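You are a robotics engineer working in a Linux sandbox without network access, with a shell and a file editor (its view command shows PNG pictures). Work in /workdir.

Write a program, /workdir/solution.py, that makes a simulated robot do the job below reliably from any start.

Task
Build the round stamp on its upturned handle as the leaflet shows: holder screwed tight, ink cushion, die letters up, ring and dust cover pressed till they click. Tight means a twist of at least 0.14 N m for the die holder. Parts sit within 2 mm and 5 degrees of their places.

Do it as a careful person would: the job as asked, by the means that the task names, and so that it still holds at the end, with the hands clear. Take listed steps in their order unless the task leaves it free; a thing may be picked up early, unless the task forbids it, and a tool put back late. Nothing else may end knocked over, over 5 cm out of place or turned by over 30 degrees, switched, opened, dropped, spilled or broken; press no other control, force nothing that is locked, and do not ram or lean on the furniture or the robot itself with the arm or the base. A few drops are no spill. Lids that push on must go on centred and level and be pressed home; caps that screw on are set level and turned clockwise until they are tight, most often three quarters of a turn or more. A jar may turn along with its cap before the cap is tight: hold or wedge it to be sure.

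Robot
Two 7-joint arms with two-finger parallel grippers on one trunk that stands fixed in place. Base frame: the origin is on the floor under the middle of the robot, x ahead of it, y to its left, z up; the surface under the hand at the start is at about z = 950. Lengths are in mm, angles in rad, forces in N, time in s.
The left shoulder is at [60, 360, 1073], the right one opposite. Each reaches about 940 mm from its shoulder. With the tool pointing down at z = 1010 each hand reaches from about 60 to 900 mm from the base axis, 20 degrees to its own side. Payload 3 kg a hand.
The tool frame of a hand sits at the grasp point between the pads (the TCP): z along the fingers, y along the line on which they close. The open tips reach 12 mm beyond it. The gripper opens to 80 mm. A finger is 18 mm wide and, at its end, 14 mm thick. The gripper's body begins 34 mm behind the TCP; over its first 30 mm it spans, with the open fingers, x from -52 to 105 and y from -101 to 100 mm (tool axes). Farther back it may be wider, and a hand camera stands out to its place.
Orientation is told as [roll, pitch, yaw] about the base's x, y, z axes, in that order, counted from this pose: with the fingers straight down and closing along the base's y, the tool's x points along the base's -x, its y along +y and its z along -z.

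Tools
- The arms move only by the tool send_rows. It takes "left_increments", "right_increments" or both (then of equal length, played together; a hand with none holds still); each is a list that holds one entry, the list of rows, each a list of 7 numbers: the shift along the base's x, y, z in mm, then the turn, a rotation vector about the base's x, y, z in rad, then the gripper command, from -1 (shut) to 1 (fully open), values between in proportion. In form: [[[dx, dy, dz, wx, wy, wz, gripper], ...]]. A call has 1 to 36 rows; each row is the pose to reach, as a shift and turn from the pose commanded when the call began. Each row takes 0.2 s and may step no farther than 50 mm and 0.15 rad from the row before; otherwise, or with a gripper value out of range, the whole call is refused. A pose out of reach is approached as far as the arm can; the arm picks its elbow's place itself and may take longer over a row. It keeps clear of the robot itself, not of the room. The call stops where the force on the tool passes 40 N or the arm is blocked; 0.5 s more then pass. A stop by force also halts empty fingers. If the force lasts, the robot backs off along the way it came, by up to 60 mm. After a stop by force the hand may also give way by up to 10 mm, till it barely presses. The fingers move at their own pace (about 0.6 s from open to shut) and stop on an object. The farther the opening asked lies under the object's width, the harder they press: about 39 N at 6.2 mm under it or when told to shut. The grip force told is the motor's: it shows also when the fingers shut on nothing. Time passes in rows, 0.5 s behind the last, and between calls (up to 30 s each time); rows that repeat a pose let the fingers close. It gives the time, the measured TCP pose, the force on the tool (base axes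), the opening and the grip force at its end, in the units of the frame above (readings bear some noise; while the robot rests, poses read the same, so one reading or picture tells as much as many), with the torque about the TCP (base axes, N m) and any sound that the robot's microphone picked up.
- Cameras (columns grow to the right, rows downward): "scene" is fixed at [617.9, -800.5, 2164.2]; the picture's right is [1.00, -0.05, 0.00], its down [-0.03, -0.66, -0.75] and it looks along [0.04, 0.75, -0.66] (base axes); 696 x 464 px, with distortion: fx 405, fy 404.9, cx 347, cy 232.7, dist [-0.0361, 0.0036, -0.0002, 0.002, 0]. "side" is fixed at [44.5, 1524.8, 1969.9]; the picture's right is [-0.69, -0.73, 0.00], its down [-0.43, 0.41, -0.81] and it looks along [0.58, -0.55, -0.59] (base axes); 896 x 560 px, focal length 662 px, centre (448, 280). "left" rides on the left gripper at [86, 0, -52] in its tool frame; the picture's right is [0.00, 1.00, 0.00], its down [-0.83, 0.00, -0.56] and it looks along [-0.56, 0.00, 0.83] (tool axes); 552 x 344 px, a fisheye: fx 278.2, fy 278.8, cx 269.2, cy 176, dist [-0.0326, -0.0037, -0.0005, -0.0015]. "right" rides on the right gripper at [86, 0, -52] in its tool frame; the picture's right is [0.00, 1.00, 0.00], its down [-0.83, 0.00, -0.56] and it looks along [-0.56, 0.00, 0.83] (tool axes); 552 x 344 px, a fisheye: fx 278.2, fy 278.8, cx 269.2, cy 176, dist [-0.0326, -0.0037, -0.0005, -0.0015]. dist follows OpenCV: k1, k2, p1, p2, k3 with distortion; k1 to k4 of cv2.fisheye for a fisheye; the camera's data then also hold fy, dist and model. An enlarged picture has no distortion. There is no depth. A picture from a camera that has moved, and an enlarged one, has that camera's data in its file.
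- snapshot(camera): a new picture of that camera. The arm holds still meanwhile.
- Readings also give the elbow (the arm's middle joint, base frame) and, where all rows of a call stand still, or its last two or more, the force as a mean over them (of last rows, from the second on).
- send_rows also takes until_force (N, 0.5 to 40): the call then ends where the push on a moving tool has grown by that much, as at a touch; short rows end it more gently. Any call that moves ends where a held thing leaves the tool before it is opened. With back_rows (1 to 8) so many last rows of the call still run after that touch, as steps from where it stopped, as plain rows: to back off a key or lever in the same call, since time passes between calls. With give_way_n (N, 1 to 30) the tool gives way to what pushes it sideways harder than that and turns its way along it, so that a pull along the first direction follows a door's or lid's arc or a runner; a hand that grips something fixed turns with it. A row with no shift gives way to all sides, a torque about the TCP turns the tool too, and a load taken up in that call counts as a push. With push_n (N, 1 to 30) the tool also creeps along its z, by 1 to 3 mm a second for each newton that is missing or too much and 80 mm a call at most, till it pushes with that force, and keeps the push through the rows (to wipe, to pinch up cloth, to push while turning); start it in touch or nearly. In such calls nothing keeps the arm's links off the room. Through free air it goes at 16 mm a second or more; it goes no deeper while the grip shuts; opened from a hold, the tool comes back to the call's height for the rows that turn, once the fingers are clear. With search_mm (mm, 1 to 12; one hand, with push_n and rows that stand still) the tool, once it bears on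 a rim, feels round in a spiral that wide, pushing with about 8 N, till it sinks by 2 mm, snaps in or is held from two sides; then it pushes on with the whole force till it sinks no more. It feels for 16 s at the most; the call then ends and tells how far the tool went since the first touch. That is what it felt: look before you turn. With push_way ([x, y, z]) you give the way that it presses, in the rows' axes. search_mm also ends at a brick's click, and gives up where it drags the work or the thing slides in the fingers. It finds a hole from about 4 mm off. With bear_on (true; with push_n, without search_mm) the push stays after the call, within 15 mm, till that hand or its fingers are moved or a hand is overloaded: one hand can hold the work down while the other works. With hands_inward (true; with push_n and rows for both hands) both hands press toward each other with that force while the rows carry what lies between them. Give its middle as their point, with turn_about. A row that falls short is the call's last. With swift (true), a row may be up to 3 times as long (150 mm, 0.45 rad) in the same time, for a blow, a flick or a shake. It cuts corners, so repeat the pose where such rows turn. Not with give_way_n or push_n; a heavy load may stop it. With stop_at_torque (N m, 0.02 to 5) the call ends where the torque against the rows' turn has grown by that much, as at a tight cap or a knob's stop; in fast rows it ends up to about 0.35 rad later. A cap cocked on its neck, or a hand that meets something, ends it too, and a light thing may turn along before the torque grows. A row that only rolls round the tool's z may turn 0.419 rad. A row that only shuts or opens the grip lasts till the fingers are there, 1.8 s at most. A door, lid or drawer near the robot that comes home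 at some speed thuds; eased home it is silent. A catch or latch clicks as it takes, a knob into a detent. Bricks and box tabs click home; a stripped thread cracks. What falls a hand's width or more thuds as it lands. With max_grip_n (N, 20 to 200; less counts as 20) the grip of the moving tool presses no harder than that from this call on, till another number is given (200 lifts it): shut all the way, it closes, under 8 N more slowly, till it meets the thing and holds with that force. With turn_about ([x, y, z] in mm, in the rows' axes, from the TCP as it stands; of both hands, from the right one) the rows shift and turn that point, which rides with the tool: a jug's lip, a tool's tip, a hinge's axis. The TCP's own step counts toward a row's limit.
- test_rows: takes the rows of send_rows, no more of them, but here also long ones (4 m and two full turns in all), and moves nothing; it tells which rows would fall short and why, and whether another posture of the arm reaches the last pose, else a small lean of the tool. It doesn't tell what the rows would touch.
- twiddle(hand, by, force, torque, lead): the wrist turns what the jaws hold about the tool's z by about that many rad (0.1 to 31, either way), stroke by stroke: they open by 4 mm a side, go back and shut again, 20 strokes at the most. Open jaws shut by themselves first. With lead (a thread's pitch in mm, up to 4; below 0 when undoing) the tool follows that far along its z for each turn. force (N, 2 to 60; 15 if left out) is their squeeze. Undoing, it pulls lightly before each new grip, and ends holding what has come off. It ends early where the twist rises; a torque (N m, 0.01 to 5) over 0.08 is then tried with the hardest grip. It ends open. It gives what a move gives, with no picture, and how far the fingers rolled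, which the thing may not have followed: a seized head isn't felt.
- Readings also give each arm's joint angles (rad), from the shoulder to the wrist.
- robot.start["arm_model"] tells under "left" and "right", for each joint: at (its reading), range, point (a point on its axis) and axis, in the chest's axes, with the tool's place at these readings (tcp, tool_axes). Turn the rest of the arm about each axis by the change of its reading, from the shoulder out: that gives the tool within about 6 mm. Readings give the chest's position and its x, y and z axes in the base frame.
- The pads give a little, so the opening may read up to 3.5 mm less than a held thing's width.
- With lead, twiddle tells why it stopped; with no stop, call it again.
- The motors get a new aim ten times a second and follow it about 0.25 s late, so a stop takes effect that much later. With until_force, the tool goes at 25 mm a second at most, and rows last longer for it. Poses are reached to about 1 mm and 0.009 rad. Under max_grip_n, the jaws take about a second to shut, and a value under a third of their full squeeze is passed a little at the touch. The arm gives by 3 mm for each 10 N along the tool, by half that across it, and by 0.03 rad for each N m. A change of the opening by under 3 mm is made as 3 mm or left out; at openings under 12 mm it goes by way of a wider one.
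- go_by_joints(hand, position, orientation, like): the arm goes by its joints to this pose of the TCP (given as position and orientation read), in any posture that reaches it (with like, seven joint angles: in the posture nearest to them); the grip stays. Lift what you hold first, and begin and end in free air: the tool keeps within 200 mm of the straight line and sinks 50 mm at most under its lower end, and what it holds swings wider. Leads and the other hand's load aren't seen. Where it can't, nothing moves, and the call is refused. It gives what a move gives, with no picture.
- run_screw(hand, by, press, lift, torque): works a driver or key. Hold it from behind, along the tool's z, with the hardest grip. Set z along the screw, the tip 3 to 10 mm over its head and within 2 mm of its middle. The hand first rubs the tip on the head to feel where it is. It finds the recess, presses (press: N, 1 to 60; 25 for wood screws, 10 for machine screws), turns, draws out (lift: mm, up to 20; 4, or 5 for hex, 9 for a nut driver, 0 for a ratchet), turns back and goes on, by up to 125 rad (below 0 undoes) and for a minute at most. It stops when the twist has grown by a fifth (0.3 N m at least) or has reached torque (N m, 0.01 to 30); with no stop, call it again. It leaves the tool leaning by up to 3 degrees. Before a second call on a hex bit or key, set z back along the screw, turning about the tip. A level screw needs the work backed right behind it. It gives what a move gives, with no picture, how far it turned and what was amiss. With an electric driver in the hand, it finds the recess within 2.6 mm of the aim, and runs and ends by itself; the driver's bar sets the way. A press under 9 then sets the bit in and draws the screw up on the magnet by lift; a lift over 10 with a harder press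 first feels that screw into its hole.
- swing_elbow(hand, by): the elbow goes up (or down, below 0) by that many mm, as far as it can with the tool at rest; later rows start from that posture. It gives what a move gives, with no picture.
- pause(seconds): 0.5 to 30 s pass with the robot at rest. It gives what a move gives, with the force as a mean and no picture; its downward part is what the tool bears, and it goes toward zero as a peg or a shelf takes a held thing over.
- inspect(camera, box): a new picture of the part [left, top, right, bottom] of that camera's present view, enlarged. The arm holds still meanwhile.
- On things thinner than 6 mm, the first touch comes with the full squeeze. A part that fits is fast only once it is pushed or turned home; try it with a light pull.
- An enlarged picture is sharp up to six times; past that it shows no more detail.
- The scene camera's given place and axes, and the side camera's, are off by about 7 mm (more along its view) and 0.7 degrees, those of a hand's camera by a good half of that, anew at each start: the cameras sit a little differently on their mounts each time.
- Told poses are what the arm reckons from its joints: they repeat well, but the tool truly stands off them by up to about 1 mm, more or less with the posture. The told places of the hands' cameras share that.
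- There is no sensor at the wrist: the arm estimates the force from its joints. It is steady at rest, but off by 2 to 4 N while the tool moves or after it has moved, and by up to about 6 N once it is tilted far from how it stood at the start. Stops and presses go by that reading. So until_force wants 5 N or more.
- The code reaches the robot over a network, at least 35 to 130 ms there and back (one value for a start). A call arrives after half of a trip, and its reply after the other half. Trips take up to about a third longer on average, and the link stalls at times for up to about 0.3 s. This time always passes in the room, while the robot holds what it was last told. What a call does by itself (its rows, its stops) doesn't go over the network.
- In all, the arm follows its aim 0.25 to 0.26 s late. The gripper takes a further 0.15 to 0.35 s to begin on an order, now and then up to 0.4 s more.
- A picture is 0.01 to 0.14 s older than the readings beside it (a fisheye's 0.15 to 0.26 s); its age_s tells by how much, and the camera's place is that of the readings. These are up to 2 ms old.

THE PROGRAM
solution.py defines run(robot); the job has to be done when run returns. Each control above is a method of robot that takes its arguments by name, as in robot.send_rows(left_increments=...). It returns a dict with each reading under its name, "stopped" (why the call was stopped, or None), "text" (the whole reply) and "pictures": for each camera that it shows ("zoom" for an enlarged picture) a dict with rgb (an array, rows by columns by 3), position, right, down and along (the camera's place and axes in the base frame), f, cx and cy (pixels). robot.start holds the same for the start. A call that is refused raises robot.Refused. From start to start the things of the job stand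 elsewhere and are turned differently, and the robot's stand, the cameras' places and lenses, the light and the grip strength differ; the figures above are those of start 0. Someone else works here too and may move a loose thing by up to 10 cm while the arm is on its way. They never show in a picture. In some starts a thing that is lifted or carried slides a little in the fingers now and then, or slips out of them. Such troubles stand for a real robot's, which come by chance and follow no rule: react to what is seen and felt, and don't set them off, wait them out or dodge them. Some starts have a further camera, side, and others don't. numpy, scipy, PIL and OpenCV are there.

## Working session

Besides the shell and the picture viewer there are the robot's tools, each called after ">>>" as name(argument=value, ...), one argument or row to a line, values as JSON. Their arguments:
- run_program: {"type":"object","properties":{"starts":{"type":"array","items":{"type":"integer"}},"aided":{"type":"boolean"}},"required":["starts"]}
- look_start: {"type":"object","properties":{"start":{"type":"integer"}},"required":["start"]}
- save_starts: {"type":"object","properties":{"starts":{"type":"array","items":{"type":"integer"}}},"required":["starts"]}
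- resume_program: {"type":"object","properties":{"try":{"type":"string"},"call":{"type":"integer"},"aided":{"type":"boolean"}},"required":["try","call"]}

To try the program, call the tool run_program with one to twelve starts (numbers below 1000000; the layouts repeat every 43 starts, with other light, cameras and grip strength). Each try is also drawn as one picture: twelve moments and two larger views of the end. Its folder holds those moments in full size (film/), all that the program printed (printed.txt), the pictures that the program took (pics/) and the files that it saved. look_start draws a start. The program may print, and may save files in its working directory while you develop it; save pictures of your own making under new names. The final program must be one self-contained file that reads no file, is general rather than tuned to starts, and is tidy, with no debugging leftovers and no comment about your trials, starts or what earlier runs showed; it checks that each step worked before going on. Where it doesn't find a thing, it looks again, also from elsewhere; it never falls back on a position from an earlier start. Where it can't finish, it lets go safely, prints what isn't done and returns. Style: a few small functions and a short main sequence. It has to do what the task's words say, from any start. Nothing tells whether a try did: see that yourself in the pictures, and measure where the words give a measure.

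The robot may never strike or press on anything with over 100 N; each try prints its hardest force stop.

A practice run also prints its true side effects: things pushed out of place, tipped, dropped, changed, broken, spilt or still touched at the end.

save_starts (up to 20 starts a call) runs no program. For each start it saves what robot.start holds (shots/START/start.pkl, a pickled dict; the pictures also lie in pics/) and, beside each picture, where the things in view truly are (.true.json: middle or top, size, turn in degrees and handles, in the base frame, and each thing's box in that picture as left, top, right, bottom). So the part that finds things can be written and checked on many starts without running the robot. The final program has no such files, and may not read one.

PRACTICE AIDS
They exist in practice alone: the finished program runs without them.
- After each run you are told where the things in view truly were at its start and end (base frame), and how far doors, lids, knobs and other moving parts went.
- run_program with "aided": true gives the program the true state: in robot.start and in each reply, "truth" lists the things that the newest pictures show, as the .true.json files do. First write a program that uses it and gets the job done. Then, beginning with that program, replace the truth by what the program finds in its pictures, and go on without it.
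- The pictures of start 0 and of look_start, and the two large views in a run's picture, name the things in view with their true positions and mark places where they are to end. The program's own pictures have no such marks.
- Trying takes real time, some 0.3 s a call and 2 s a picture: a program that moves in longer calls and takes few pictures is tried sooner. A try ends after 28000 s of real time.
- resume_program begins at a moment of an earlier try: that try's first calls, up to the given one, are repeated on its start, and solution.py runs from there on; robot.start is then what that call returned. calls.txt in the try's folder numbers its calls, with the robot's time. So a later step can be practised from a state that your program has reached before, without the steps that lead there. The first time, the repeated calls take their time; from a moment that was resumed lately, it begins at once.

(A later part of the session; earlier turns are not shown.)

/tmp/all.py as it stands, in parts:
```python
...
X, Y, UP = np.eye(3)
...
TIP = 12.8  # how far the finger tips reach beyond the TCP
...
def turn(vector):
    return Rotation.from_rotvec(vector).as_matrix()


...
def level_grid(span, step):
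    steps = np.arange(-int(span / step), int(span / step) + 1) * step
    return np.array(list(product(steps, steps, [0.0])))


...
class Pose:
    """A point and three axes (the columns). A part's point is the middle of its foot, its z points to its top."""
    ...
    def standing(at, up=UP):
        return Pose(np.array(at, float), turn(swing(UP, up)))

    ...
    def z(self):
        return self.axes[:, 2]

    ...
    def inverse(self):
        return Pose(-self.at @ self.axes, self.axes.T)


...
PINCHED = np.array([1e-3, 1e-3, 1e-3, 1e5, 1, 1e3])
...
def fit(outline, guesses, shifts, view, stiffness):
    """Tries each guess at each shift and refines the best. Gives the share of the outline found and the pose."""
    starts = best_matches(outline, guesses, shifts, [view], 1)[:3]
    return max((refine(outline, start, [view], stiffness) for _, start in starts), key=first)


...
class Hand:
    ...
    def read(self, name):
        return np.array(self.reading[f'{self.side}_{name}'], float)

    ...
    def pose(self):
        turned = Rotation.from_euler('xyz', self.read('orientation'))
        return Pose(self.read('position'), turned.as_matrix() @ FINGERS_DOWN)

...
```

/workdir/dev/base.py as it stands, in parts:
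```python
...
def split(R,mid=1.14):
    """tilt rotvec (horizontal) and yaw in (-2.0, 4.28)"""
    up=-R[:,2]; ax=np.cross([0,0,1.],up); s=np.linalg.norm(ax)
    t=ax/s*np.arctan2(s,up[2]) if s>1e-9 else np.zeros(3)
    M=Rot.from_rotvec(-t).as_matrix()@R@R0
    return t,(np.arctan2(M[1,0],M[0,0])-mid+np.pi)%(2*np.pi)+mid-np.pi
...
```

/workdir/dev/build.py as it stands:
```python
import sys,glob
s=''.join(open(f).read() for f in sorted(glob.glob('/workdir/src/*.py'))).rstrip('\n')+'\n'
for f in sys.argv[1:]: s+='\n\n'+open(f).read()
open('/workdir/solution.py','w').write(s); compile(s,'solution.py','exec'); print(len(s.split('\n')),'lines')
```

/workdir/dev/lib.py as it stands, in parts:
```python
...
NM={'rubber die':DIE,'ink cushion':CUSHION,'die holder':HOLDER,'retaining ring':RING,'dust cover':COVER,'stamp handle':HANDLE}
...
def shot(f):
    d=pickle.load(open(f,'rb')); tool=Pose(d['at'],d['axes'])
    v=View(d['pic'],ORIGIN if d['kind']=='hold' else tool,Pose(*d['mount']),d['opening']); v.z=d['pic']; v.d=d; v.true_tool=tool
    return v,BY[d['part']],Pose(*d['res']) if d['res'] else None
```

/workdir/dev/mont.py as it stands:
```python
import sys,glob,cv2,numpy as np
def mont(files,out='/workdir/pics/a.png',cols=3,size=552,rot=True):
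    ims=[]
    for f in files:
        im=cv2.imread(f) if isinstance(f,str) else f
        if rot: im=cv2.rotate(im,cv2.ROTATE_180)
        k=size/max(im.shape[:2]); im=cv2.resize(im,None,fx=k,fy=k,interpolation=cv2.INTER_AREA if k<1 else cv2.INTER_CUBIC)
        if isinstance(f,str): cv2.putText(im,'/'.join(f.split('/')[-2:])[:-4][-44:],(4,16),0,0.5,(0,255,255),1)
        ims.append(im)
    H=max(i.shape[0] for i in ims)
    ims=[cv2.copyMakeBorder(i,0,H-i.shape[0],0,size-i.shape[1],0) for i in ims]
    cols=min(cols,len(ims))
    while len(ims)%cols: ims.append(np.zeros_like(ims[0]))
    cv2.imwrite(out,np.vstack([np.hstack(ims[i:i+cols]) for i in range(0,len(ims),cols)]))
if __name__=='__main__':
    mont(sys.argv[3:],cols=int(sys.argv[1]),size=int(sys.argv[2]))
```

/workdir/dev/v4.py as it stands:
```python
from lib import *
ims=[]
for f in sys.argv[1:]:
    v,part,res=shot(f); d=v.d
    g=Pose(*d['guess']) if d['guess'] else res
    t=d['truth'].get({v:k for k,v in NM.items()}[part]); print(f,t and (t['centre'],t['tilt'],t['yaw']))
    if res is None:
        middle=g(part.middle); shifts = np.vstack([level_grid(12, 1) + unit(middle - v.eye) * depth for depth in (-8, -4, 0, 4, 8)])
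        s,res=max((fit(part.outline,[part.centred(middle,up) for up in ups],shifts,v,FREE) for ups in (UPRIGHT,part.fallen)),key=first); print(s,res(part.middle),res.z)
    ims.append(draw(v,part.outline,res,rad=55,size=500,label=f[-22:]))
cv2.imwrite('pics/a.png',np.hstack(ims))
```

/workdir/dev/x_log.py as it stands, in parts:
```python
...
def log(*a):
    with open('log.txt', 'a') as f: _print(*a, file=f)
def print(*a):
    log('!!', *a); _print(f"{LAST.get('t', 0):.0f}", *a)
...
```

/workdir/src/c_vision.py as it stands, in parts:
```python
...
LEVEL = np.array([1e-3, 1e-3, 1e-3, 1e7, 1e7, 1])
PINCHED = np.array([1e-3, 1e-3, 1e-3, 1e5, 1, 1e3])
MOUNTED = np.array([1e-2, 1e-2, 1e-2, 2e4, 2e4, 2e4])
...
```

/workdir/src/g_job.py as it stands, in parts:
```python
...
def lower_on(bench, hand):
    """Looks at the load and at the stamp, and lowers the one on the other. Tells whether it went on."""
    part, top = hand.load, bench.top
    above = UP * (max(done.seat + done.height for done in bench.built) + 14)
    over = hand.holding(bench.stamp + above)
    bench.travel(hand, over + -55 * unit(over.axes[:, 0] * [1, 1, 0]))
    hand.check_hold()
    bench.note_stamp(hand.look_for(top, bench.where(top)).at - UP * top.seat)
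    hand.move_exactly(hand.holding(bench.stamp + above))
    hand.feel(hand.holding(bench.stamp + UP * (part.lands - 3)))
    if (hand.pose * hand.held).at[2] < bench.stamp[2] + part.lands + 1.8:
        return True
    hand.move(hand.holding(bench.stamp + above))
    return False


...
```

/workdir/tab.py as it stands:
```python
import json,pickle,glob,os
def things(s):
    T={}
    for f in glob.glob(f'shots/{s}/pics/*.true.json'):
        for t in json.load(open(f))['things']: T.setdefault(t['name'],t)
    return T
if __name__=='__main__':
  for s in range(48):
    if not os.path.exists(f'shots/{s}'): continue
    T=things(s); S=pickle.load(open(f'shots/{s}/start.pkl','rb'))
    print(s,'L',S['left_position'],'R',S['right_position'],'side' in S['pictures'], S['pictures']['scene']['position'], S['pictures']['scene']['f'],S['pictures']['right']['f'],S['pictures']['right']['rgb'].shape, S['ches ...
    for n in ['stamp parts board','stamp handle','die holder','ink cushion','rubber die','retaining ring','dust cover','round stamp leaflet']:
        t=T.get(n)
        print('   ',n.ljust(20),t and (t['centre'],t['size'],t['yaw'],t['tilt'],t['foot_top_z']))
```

View /workdir/pics/a.png

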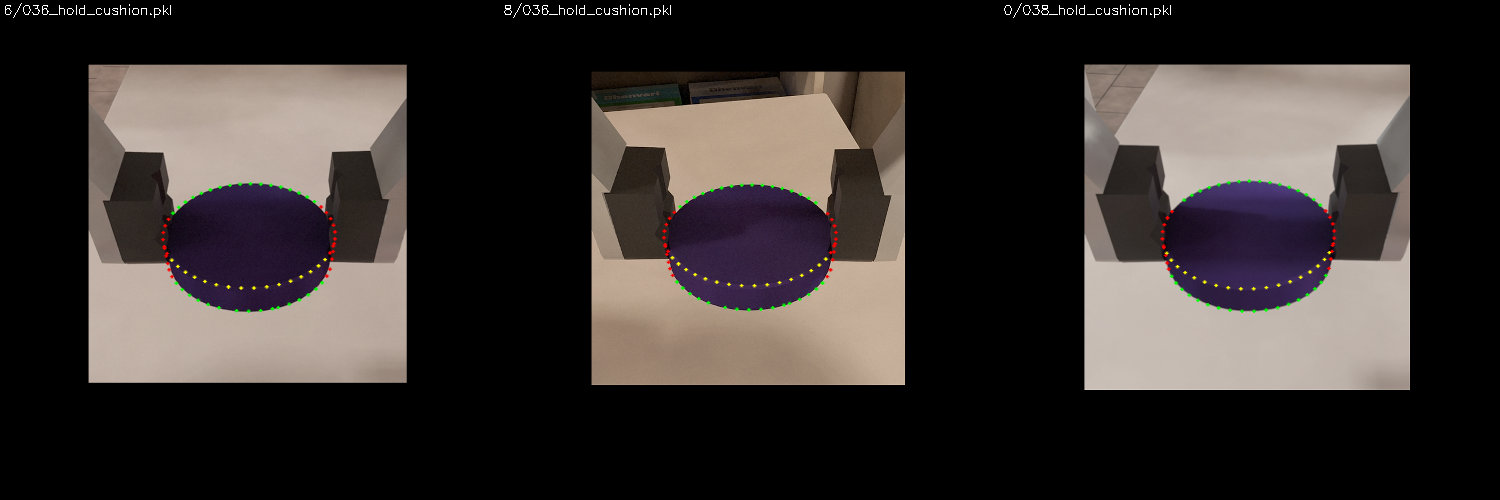

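```bash
cd /workdir; cat > dev/t20.py <<'E'
from lib import *
fs=sorted(glob.glob('runs/03[3-9]_*/*hold_*.pkl')+glob.glob('runs/04*/*hold_*.pkl'))
LN={v:k for k,v in NM.items()}
def run(f,stiff,bulge=0,sq=True):
    v,part,res=shot(f); d=v.d
    t=d['truth'].get(LN[part])
    if not t or res is None: return None
    prior=Pose(UP*(TIP+part.tips),turn(Y*np.pi)) if res.z[2]<-0.9 else None
    if prior is None: return None
    middle=prior(part.middle)
    squash=np.clip((v.opening+1.3)/part.width,0.95,1) if part.soft and sq else 1
    def outline(eye):
        p,dd,w=part.outline(eye); return p*[1+bulge*(1-squash),squash,1],dd,w
    tilts=np.arctan2(*prior.z[::2])+np.arange(-3,4)*0.13
    guesses=[Pose(middle*[1,0,1],turn(Y*tilt))*Pose.standing(-part.middle) for tilt in tilts]
    S=PINCHED.copy(); S[4]=stiff
    share,held=fit(outline,guesses,level_grid(9,0.75)[:,[0,2,1]],v,S)
    e=held(part.middle)-v.true_tool.inverse()(np.array(t['centre']))
    return share,*e,held.z[0],min(t['tilt'],180-t['tilt'])
for name in sys.argv[1:]:
  F=[f for f in fs if f.endswith(name+'.pkl')]
  for kw in (dict(stiff=1),dict(stiff=3e2),dict(stiff=1e3),dict(stiff=4e3),dict(stiff=1,sq=False),dict(stiff=1e3,sq=False)):
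    R=np.array([r for f in F if (r:=run(f,**kw))])
    print(name,kw,len(R),'mean',R.mean(0)[:5],'sd',R.std(0)[:5],'max',abs(R).max(0)[1:4], 'minshare',R[:,0].min().round(2))
E
python3 dev/t20.py cushion die
```

```text
cushion {'stiff': 1} 54 mean [ 0.9   0.55  0.01 -0.75 -0.  ] sd [0.01 0.81 0.4  0.7  0.06] max [1.94 1.02 1.83] minshare 0.87
cushion {'stiff': 300.0} 54 mean [ 0.89  0.25  0.01 -0.5   0.  ] sd [0.01 0.79 0.4  0.63 0.06] max [2.76 1.01 1.74] minshare 0.86
cushion {'stiff': 1000.0} 54 mean [ 0.88 -0.14  0.01 -0.17  0.01] sd [0.01 0.74 0.4  0.63 0.06] max [2.26 1.   1.93] minshare 0.85
cushion {'stiff': 4000.0} 54 mean [ 0.88 -0.31  0.01 -0.01  0.02] sd [0.02 0.81 0.41 0.7  0.06] max [2.5  0.99 2.3 ] minshare 0.82
cushion {'stiff': 1, 'sq': False} 54 mean [ 0.89 -0.34  0.02 -0.05  0.01] sd [0.02 0.82 0.38 0.68 0.07] max [1.98 0.97 1.56] minshare 0.86
cushion {'stiff': 1000.0, 'sq': False} 54 mean [ 0.88 -0.88  0.03  0.42  0.02] sd [0.02 0.65 0.39 0.57 0.06] max [2.34 1.01 1.8 ] minshare 0.84
die {'stiff': 1} 39 mean [ 0.87  0.21 -0.06 -0.45 -0.  ] sd [0.03 0.56 0.5  0.46 0.01] max [1.29 1.22 1.29] minshare 0.8
die {'stiff': 300.0} 39 mean [ 0.87  0.21 -0.06 -0.45 -0.  ] sd [0.03 0.54 0.5  0.45 0.01] max [1.28 1.21 1.25] minshare 0.8
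die {'stiff': 1000.0} 39 mean [ 0.87  0.19 -0.06 -0.44 -0.  ] sd [0.03 0.54 0.5  0.43 0.  ] max [1.27 1.21 1.27] minshare 0.8
die {'stiff': 4000.0} 39 mean [ 0.87  0.17 -0.06 -0.42 -0.  ] sd [0.03 0.55 0.5  0.41 0.  ] max [1.25 1.2  1.27] minshare 0.8
die {'stiff': 1, 'sq': False} 39 mean [ 0.87 -3.13 -0.05  2.02  0.04] sd [0.02 0.49 0.49 0.52 0.01] max [3.99 1.14 3.12] minshare 0.82
die {'stiff': 1000.0, 'sq': False} 39 mean [ 0.86 -2.39 -0.05  1.48  0.02] sd [0.02 0.53 0.49 0.41 0.  ] max [3.46 1.17 2.21] minshare 0.8
```

```bash
cd /workdir; cat > dev/t21.py <<'E'
import glob,re,numpy as np
np.set_printoptions(precision=1,suppress=True,linewidth=220)
R={}
for f in sorted(glob.glob('runs/03[3-9]_*/log.txt')+glob.glob('runs/04*/log.txt')):
    L=open(f).read().split('\n')
    for i,l in enumerate(L):
        m=re.search(r'lower (True|False) \(([\d.]+), array\(\[(.*?)\]',l)
        if m:
            p=re.search(r' p \[(.*?)\]',[x for x in L[i-3:i] if 'until' in x][-1]) if any('until' in x for x in L[i-3:i]) else None
            if not p: continue
            z=float(p[1].split()[2]); res=float(m[3].split(',')[2])-float(m[2])
            R.setdefault((float(m[2]),m[1]),[]).append((res,z))
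for k,v in sorted(R.items()):
    v=np.array(v); print(k,len(v))
    if k[1]=='True': print('  res',np.sort(v[:,0])[[0,1,2,len(v)//2,-5,-4,-3,-2,-1]])
    print('  tcp',np.sort(v[:,1]) if k[1]=='False' else np.sort(v[:,1])[[0,1,2,len(v)//2,-5,-4,-3,-2,-1]])
E
python3 dev/t21.py; awk '/== ink cushion/{f=1} /== rubber die/{f=0} f' runs/041_start33/log.txt | tail -28| cut -c1-190
```

```text
(59.0, 'True') 34
  res [-1.1 -1.1 -0.9 -0.   0.7  0.9  1.1  1.1  1.4]
  tcp [1034.5 1034.5 1034.7 1035.6 1037.2 1037.9 1038.7 1042.1 1044.1]
(67.5, 'True') 33
  res [-1.1 -1.  -0.8 -0.3  0.3  0.4  0.7  0.7  0.7]
  tcp [1035.3 1035.4 1035.7 1036.6 1037.9 1038.6 1038.8 1038.8 1042. ]
(71.5, 'False') 2
  tcp [1053.6 1053.6]
(71.5, 'True') 33
  res [-1.2 -1.  -1.  -0.5 -0.1 -0.1 -0.   0.   0.1]
  tcp [1040.9 1041.  1041.  1042.1 1044.  1044.1 1044.7 1045.2 1045.4]
(76.0, 'False') 12
  tcp [1040.7 1041.  1041.1 1041.2 1041.2 1041.2 1041.3 1041.3 1041.5 1041.5 1041.5 1041.5]
(76.0, 'True') 30
  res [-1.1 -0.6 -0.5  0.8  1.5  1.5  1.5  1.5  1.7]
  tcp [1040.4 1040.6 1040.8 1041.2 1041.5 1041.5 1041.5 1041.6 1041.7]
(76.5, 'False') 2
  tcp [1041.2 1041.4]
(76.5, 'True') 32
  res [-2.1 -1.8 -0.5  0.4  1.2  1.3  1.5  1.7  1.7]
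  tcp [1040.2 1040.7 1040.8 1041.1 1041.4 1041.4 1041.5 1043.4 1043.6]
!! the rubber die is not in the fingers; looking again
 488.0 r   back from [ 509.3  -20.5 1049. ]
 531.5 survey holder=[ 410.  -64. 1003.]/3 die=[541. -61. 964.]/17 ring=[801. 170. 953.]/12 cover=[790. -34. 958.]/2
 561.1 r #75 look die holder share [0.85] at=[ 410.38  -62.23 1004.33] d=[0.45 1.52 0.33] tilt=0.0 err=[0.38 0.77 0.58] ttilt=0
 570.0 r #77 look rubber die share [0.9  0.78 0.91] at=[540.58 -60.94 964.09] d=[-1.08  0.47 -0.34] tilt=22.3 err=[0.95 0.03 0.07] ttilt=23
 575.4 r   send 14 until=6 p [535.4 -61.6 976.7] yaw=2.59 F [ 1.1  0.1 -0.3] Tz 0.06 w 54.1  
 581.0 r grip rubber die [535.2 -61.1 977.7] lean [ 0.01 -0.39] yaw=2.60 w 34.6 F [0.4 0.3 0.1] j [0.27 0.06 0.29] 
 585.7 r #78 hold rubber die share [0.9] off=[ 0.98 -0.16 -1.23] z=[-0.02 -0.   -1.  ] w=34.6 err=[ 1.2  -0.44  0.53] ttilt=1 
 585.7 r #79 look die holder share [0.87] at=[ 410.81  -62.4  1003.89] d=[ 0.43 -0.17 -0.11] tilt=0.0 err=[0.81 0.6  0.14] ttilt=0
 589.8 r   inexact [-0.79  0.11  0.13]
 593.0 r   send 15 until=6 p [ 410.5  -61.6 1041.2] yaw=1.52 F [ 0.3  0.3 -0.2] Tz 0.05 w 34.6 STOP row 13  
 594.4 r   send 6 until=7 p [ 410.5  -61.5 1041.2] yaw=1.52 F [ 0.2  0.4 -0.3] Tz 0.08 w 34.6 STOP row 4 ( 
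 595.6 r lower False (76.5, array([-0.02,  0.1 , 92.03]))
 597.1 r #80 hold rubber die share [0.88] off=[ 0.81 -0.14 -1.1 ] z=[-0.01 -0.   -1.  ] w=34.6 err=[1.18 0.55 0.89] ttilt=0 
 597.1 r #81 look die holder share [0.87] at=[ 410.9   -62.27 1003.85] d=[ 0.09  0.13 -0.03] tilt=0.0 err=[0.9  0.73 0.1 ] ttilt=0
 604.4 r   send 15 until=6 p [ 410.6  -61.2 1041.4] yaw=1.52 F [1.4 0.8 0. ] Tz 0.15 w 34.6 STOP row 13  
 605.7 r   send 6 until=7 p [ 410.6  -61.2 1041.4] yaw=1.52 F [0.7 0.6 0.1] Tz 0.11 w 34.6 STOP row 4 ( 
 606.9 r lower False (76.5, array([-0.19,  0.14, 92.04]))
 608.5 r #82 hold rubber die share [0.91] off=[ 0.88 -0.16 -1.18] z=[-0.01 -0.   -1.  ] w=34.6 err=[0.86 0.5  0.76] ttilt=0 
 608.5 r #83 look die holder share [0.87] at=[ 411.07  -62.14 1003.79] d=[ 0.17  0.13 -0.06] tilt=0.0 err=[1.07 0.86 0.04] ttilt=0
 614.5 r   send 15 until=6 p [ 411.4  -60.8 1041. ] yaw=1.52 F [ 0.7  0.8 -0.1] Tz 0.19 w 34.6 STOP row 13  
 616.0 r   send 6 until=7 p [ 411.4  -60.9 1041. ] yaw=1.52 F [ 0.2 -0.2  1.2] Tz 0.06 w 34.6 STOP row 4 ( 
 616.0 r lower True (76.5, array([ 0.42,  0.47, 78.18]))
 618.0 r   back from [ 411.4  -60.8 1041. ]
 620.6 r #84 look die holder share [0.87] at=[ 410.89  -61.46 1004.23] d=[-0.6   0.21  0.44] tilt=0.0 err=[0.89 0.54 0.48] ttilt=0
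 626.9 r   send 20 until=6 p [ 411.   -61.  1045.4] yaw=1.53 F [ 0.  -0.2 -0.3] Tz 0.12 w 0.0 STOP row 19  
 628.3 r   send 5 until=7 p [ 411.2  -60.7 1045.4] yaw=1.53 F [ 0.2  0.5 -0.4] Tz 0.08 w 0.0 STOP row 4 ( 
 628.3 r   back from [ 411.2  -60.7 1045.4]
```

```bash
cd /workdir; sed -i "s/for kw in (.*/for kw in (dict(stiff=1),dict(stiff=7e2)):/" dev/t20.py; python3 dev/t20.py cushion holder ring cover handle; awk '/== die holder/{f=1} /== ink cushion/{f=0} f' runs/041_start38/log.txt | sed -n 25,52p | cut -c1-190
```

```text
cushion {'stiff': 1} 54 mean [ 0.9   0.55  0.01 -0.75 -0.  ] sd [0.01 0.81 0.4  0.7  0.06] max [1.94 1.02 1.83] minshare 0.87
cushion {'stiff': 700.0} 54 mean [ 0.88 -0.05  0.01 -0.25  0.01] sd [0.01 0.72 0.4  0.61 0.06] max [2.17 1.   1.89] minshare 0.86
holder {'stiff': 1} 40 mean [ 0.85 -0.24  0.14 -0.13 -0.  ] sd [0.02 0.47 0.39 0.4  0.03] max [1.01 0.75 1.1 ] minshare 0.81
holder {'stiff': 700.0} 40 mean [ 0.85 -0.24  0.14 -0.13 -0.  ] sd [0.02 0.47 0.39 0.4  0.03] max [1.01 0.75 1.1 ] minshare 0.81
ring {'stiff': 1} 37 mean [ 0.9  -0.43  0.01  0.14  0.02] sd [0.02 0.47 0.38 0.42 0.12] max [1.36 0.74 1.01] minshare 0.82
ring {'stiff': 700.0} 37 mean [ 0.9  -0.41  0.01  0.12  0.02] sd [0.02 0.46 0.38 0.41 0.12] max [1.36 0.75 1.03] minshare 0.82
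cover {'stiff': 1} 35 mean [ 0.65 -0.22  0.    0.06  0.01] sd [0.05 0.48 0.3  0.62 0.14] max [1.65 0.64 2.14] minshare 0.47
cover {'stiff': 700.0} 35 mean [ 0.65 -0.2   0.    0.04  0.01] sd [0.05 0.51 0.3  0.61 0.13] max [1.65 0.63 2.18] minshare 0.48
handle {'stiff': 1} 36 mean [ 0.8  -0.24  0.03 -0.1  -0.03] sd [0.1  0.99 0.42 0.87 0.08] max [5.47 0.96 4.34] minshare 0.4
handle {'stiff': 700.0} 36 mean [ 0.8  -0.25  0.03 -0.1  -0.03] sd [0.11 1.13 0.42 0.93 0.09] max [6.37 0.94 4.77] minshare 0.4
!! the ink cushion does not go on the stamp; looking again
 372.4 l #44 hold ink cushion share [0.9] off=[ 2.35 -0.04 -2.04] z=[-0.02  0.   -1.  ] w=36.1 err=[0.49 1.31 1.3 ] ttilt=1 
 376.2 l   send 19 until=6 p [ 385.4 -270.4  965. ] yaw=-1.91 F [-1.6  1.   4.9] Tz -0.09 w 36.1 STOP row 10  
 377.7 l   send 12 until=7 p [ 385.4 -270.6  964.5] yaw=-1.91 F [-0.8  1.9  5.2] Tz -0.02 w 36.1 STOP row 5 ( 
 381.5 l   back from [ 385.4 -270.5  967.1]
 424.5 survey holder=[ 357.  -69. 1005.]/2 cushion=[ 384. -266.  952.]/3 die=[648. -67. 971.]/5 ring=[755. -31. 958.]/0 cover=[ 736. -126.  956.]/15
 456.9 r #61 look die holder share [0.86] at=[ 358.61  -69.58 1003.96] d=[ 1.5  -1.01 -0.04] tilt=0.0 err=[-0.39  0.42  0.21] ttilt=0
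 462.8 r   send 20 until=6 p [ 358.6  -69.3 1033.6] yaw=1.59 F [-1.4  0.6  2.9] Tz 0.16 w 0.0  
 462.8 r   back from [ 358.6  -69.3 1033.6]
 472.0 r   send 20 until=6 p [ 358.6  -69.6 1032.5] yaw=3.16 F [-0.2  0.5  3.4] Tz 0.2 w 0.0  
 472.0 r   back from [ 358.6  -69.6 1032.5]
 475.4 r #62 look ink cushion share [0.09 0.09 0.09] the ink cushion is not where it was
!! the ink cushion is not where it was; looking again
 477.7 r   back from [ 383.5 -266.3 1027.5]
 519.7 survey holder=[ 357.  -69. 1005.]/3 cushion=[ 480. -269.  952.]/3 die=[648. -67. 971.]/4 ring=[755. -31. 958.]/0 cover=[ 736. -127.  956.]/14
 553.7 r #79 look die holder share [0.85] at=[ 358.52  -69.35 1003.89] d=[ 1.64 -0.25 -0.11] tilt=0.0 err=[-0.48  0.64  0.14] ttilt=0
 560.0 r   send 20 until=6 p [ 358.7  -69.5 1033. ] yaw=1.60 F [-1.6  0.2  2.1] Tz 0.26 w 0.0  
 560.0 r   back from [ 358.7  -69.5 1033. ]
 569.0 r   send 19 until=6 p [ 358.7  -69.8 1033.5] yaw=3.16 F [-0.6 -1.4  1.7] Tz 0.2 w 0.0  
 569.0 r   back from [ 358.7  -69.8 1033.5]
 578.5 r #80 look ink cushion share [0.97 0.97 0.97] at=[ 481.18 -270.48  949.63] d=[ 1.59 -1.42 -2.19] tilt=0.0 err=[0.18 0.52 0.13] ttilt=0
 583.6 r   send 13 until=6 p [ 481.6 -270.4  965.2] yaw=1.57 F [-1.6  1.1  3.2] Tz 0.22 w 54.0  
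 587.8 r grip ink cushion [ 481.3 -270.6  964.3] lean [0.01 0.  ] yaw=1.57 w 36.1 F [-1.4  0.5  1.7] j [-0.46 -0.24  0.68] 
 591.9 r #81 hold ink cushion share [0.89] off=[ 1.63  0.12 -1.73] z=[-0.03  0.   -1.  ] w=36.1 err=[ 0.24 -0.71  0.92] ttilt=0 
 591.9 r #82 look die holder share [0.87] at=[ 358.25  -69.63 1003.5 ] d=[-0.27 -0.27 -0.5 ] tilt=0.0 err=[-0.75  0.37 -0.25] ttilt=0
 598.0 r   send 16 until=6 p [ 358.7  -68.  1041. ] yaw=1.59 F [-1.5  1.6  1.4] Tz 0.23 w 36.1 STOP row 14  
 599.4 r   send 6 until=7 p [ 358.6  -68.  1041. ] yaw=1.59 F [-1.5  1.1  1.4] Tz 0.22 w 36.1 STOP row 4 ( 
 600.6 r lower False (76, array([-0.24, -0.26, 92.28]))
```

```bash
cd /workdir; python3 - <<'E'
p='src/c_vision.py'; s=open(p).read()
s=s.replace("PINCHED = np.array([1e-3, 1e-3, 1e-3, 1e5, 1, 1e3])","PINCHED = np.array([1e-3, 1e-3, 1e-3, 1e5, 700, 1e3])")
open(p,'w').write(s)
p='src/g_job.py'; s=open(p).read()
old="""    if (hand.pose * hand.held).at[2] < bench.stamp[2] + part.lands + 1.8:
"""
new="""    foot = min((hand.pose * hand.held).at[2], hand.pose.at[2] - TIP - part.tips)  # a load only slides downward
    if foot < bench.stamp[2] + part.lands + 1.8:
"""
assert old in s
s=s.replace(old,new)
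open(p,'w').write(s)
E
grep -H "hold handle" runs/03[3-9]_*/log.txt runs/04*/log.txt | awk '{s=$0; sub(/.*share \[/,"",s); if (s+0<0.76) print}' | cut -c6-220; grep -A8 "not in the fingers; look" runs/041_start40/log.txt | cut -c1-200; grep -B3 "limit at 40" runs/041_start35/log.txt runs/041_start40/log.txt | cut -c1-150
```

```text
034_start19/log.txt:  92.0 l #20 hold handle share [0.75] off=[-0.31 -0.69  1.27] z=[ 0.  0. -1.] w=27.6 err=[-0.74  0.25  0.24] ttilt=1 
034_start24/log.txt:  92.6 l #20 hold handle share [0.61] off=[-0.16  1.37  0.93] z=[ 0.01 -0.   -1.  ] w=27.7 err=[0.6  0.12 0.86] ttilt=2 
034_start25/log.txt: 101.2 l #20 hold handle share [0.49] off=[13.11 -0.    0.38] z=[-0.3  -0.   -0.96] w=28.1 err=[ 2.69  0.3  -0.68] ttilt=7 the handle is not made out in the fingers
035_start2/log.txt:  92.8 l #20 hold handle share [0.4] off=[ 0.  0. -0.] z=[-0.  0. -1.] w=27.8 err=[2.09 0.06 0.8 ] ttilt=5 the handle is not made out in the fingers
040_start5/log.txt: 388.9 l #72 hold handle share [0.71] off=[ 0.28 -1.01  0.44] z=[-0.  0. -1.] w=27.4 err=[-0.08  0.19  0.86] ttilt=2 
!! the handle is not in the fingers; looking again
  98.1 l   back from [ 681.   164.7 1050.6]
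 143.5 survey handle=[726. 149. 976.]/101 holder=[ 748. -175.  955.]/16 cushion=[628. -40. 969.]/1 die=[ 624. -120.  970.]/13 ring=[705.  32. 960.]/1 cover=[577.  85. 956.]/11
 178.9 l #36 look handle share [0.45 0.77 0.77] at=[723.26 146.44 976.14] d=[-2.45 -1.63 -1.18] tilt=103.1 err=[-0.2  -0.1  -0.08] ttilt=102
 183.9 l   send 14 until=6 p [730.6 141.5 978.4] yaw=-0.45 F [ 2.2  0.1 -1.8] Tz 0.08 w 61.0  
 187.0 l grip handle [730.8 141.9 977.6] lean [0.36 0.09] yaw=-0.45 w 44.7 F [ 1.6 -0.2 -2.2] j [0.21 0.76 0.28] 
 194.7 l #37 hold handle share [0.93] off=[  9.3    0.12 -52.17] z=[-1.   -0.    0.02] w=44.5 err=[-0.4  -0.34 -0.39] ttilt=1 
 202.8 r   send 14 until=6 p [ 430.6   -3.7 1185.6] yaw=3.14 F [ 0.2 -0.3  1.6] Tz -0.02 w 46.1  
 205.9 r grip handle [ 429.8   -3.7 1185.9] lean [0.01 0.01] yaw=3.14 w 27.7 F [-0.2  0.   1.3] j [ 0.63 -0.16  0.12] 
runs/041_start35/log.txt- 307.0 l   send 4 p [ 358.7  -69.8 1028. ] yaw=-1.37 F [-1.3 -4.5 36.5] Tz 0.09 w 42.8  
runs/041_start35/log.txt- 308.4 l   send 4 p [ 357.7  -70.1 1028.3] yaw=-1.76 F [-5.6 -2.3 35. ] Tz 0.19 w 42.8  
runs/041_start35/log.txt- 308.4 l wring True handle [359.0, -70.0, 982.0] -147.0 holder [358.0, -70.0, 1017.0] 1.0 rel 148.0
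runs/041_start35/log.txt: 309.3 l   send 2 p [ 358.5  -69.  1028.3] yaw=-1.76 F [0.3 3.7 1.6] Tz 0.04 w 42.8 STOP row 2 (left hand): the force on the 
--
runs/041_start40/log.txt- 322.2 r   send 6 until=7 p [ 352.7  -46.1 1031. ] yaw=3.98 F [-0.2  0.   1.9] Tz -0.01 w 46.9 STOP row 4 ( 
runs/041_start40/log.txt- 324.1 r grip die holder [ 352.7  -46.1 1031.1] lean [ 0.   -0.01] yaw=3.98 w 42.8 F [-0.4  0.   1.3] j [ 0.94 -0.31 -0.12] 
runs/041_start40/log.txt- 325.9 r   send 6 push_=30 p [ 353.1  -45.8 1031. ] yaw=3.98 F [-2.7 -4.4 31.2] Tz -0.02 w 42.8  
runs/041_start40/log.txt: 329.7 r   send 12 push_=30 p [ 354.   -43.7 1030.4] yaw=-0.27 F [-0.4 -1.   2.3] Tz 0.16 w 43.0 STOP row 12 (right hand): th
```

```bash
cd /workdir; python3 dev/v4.py runs/034_start25/020_hold_handle.pkl runs/035_start2/020_hold_handle.pkl runs/034_start24/020_hold_handle.pkl; grep -A5 "#20 hold" runs/034_start25/log.txt runs/035_start2/log.txt | cut -c1-200; grep "grip handle" runs/034_start25/log.txt runs/035_start2/log.txt
```

```text
runs/034_start25/020_hold_handle.pkl ([395.0, -52.0, 1017.0], 7, 110.0)
runs/035_start2/020_hold_handle.pkl ([312.0, -52.0, 1016.0], 5, -128.0)
runs/034_start24/020_hold_handle.pkl ([351.0, -52.0, 1015.0], 2, -117.0)
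runs/034_start25/log.txt: 101.2 l #20 hold handle share [0.49] off=[13.11 -0.    0.38] z=[-0.3  -0.   -0.96] w=28.1 err=[ 2.69  0.3  -0.68] ttilt=7 the handle is not made out in the fingers
runs/034_start25/log.txt- 105.4 l   send 19 until=6 p [ 398.6  -48.4 1008.4] yaw=-1.70 F [-0.6  2.1  2.1] Tz 0.03 w 28.1 STOP row 11  
runs/034_start25/log.txt- 106.8 l   send 12 until=7 p [ 398.7  -48.6 1008.4] yaw=-1.70 F [-0.9  1.6  1.5] Tz -0.01 w 28.1 STOP row 4 ( 
runs/034_start25/log.txt- 108.9 l   back from [ 398.7  -48.6 1008.4]
runs/034_start25/log.txt- 110.3 l #21 look handle share [0.8] at=[393.9  -51.88 950.12] d=[-4.3   0.43 -1.68] tilt=0.0 err=[-0.1   0.12  0.12] ttilt=0
runs/034_start25/log.txt- 110.3 == handle True stamp [393.9  -51.88 950.12]
--
runs/035_start2/log.txt:  92.8 l #20 hold handle share [0.4] off=[ 0.  0. -0.] z=[-0.  0. -1.] w=27.8 err=[2.09 0.06 0.8 ] ttilt=5 the handle is not made out in the fingers
runs/035_start2/log.txt-  96.8 l   send 19 until=6 p [ 314.1  -52.5 1007.4] yaw=-1.84 F [ 2.5  0.8 -0.1] Tz -0.14 w 27.8 STOP row 11  
runs/035_start2/log.txt-  98.2 l   send 12 until=7 p [ 314.   -52.3 1007.3] yaw=-1.84 F [ 2.6  1.2 -0.4] Tz -0.16 w 27.8 STOP row 4 ( 
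runs/035_start2/log.txt- 100.0 l   back from [ 313.9  -52.2 1007.3]
runs/035_start2/log.txt- 101.4 l #21 look handle share [0.77] at=[310.89 -51.18 950.13] d=[-3.27  1.16 -2.37] tilt=0.0 err=[-0.11  0.82  0.13] ttilt=0
runs/035_start2/log.txt- 101.4 == handle True stamp [310.89 -51.18 950.13]
runs/034_start25/log.txt:  92.0 l grip handle [ 719.8  241.1 1006.9] lean [ 0.26 -0.15] yaw=1.05 w 28.5 F [-0.6  0.3  2.9] 
runs/035_start2/log.txt:  88.4 l grip handle [ 582.   164.2 1004.9] lean [ 0.01 -0.  ] yaw=-1.57 w 28.4 F [ 0.8  0.5 -0.6] 
```

View /workdir/pics/a.png

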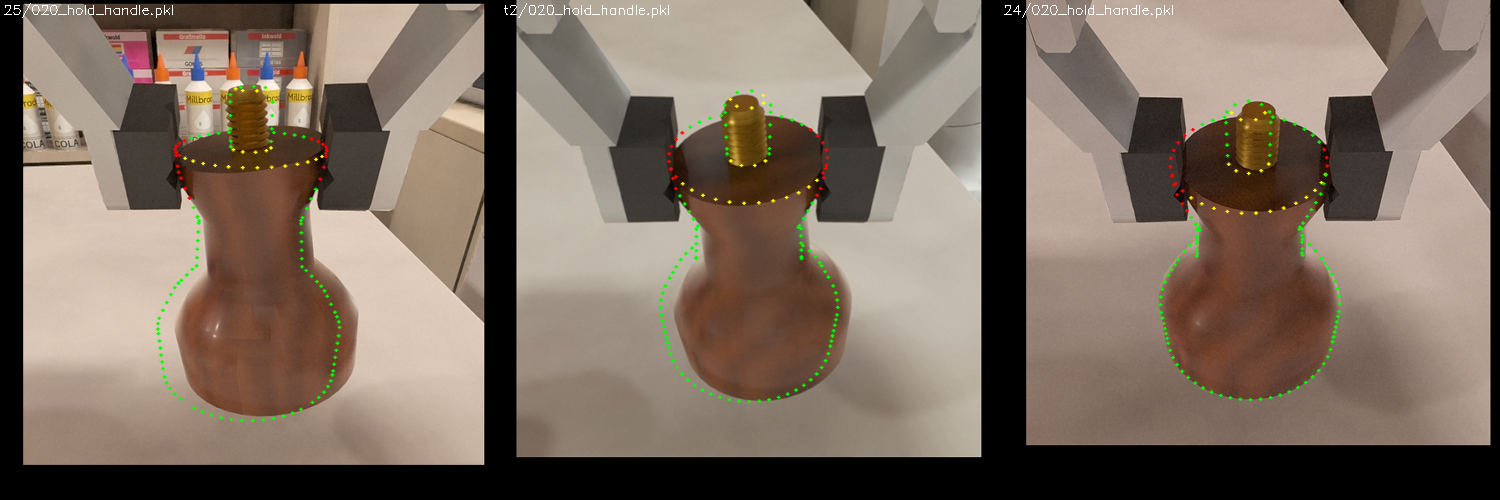

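```bash
cd /workdir; python3 dev/build.py dev/x_log.py
```

```text
1202 lines
```

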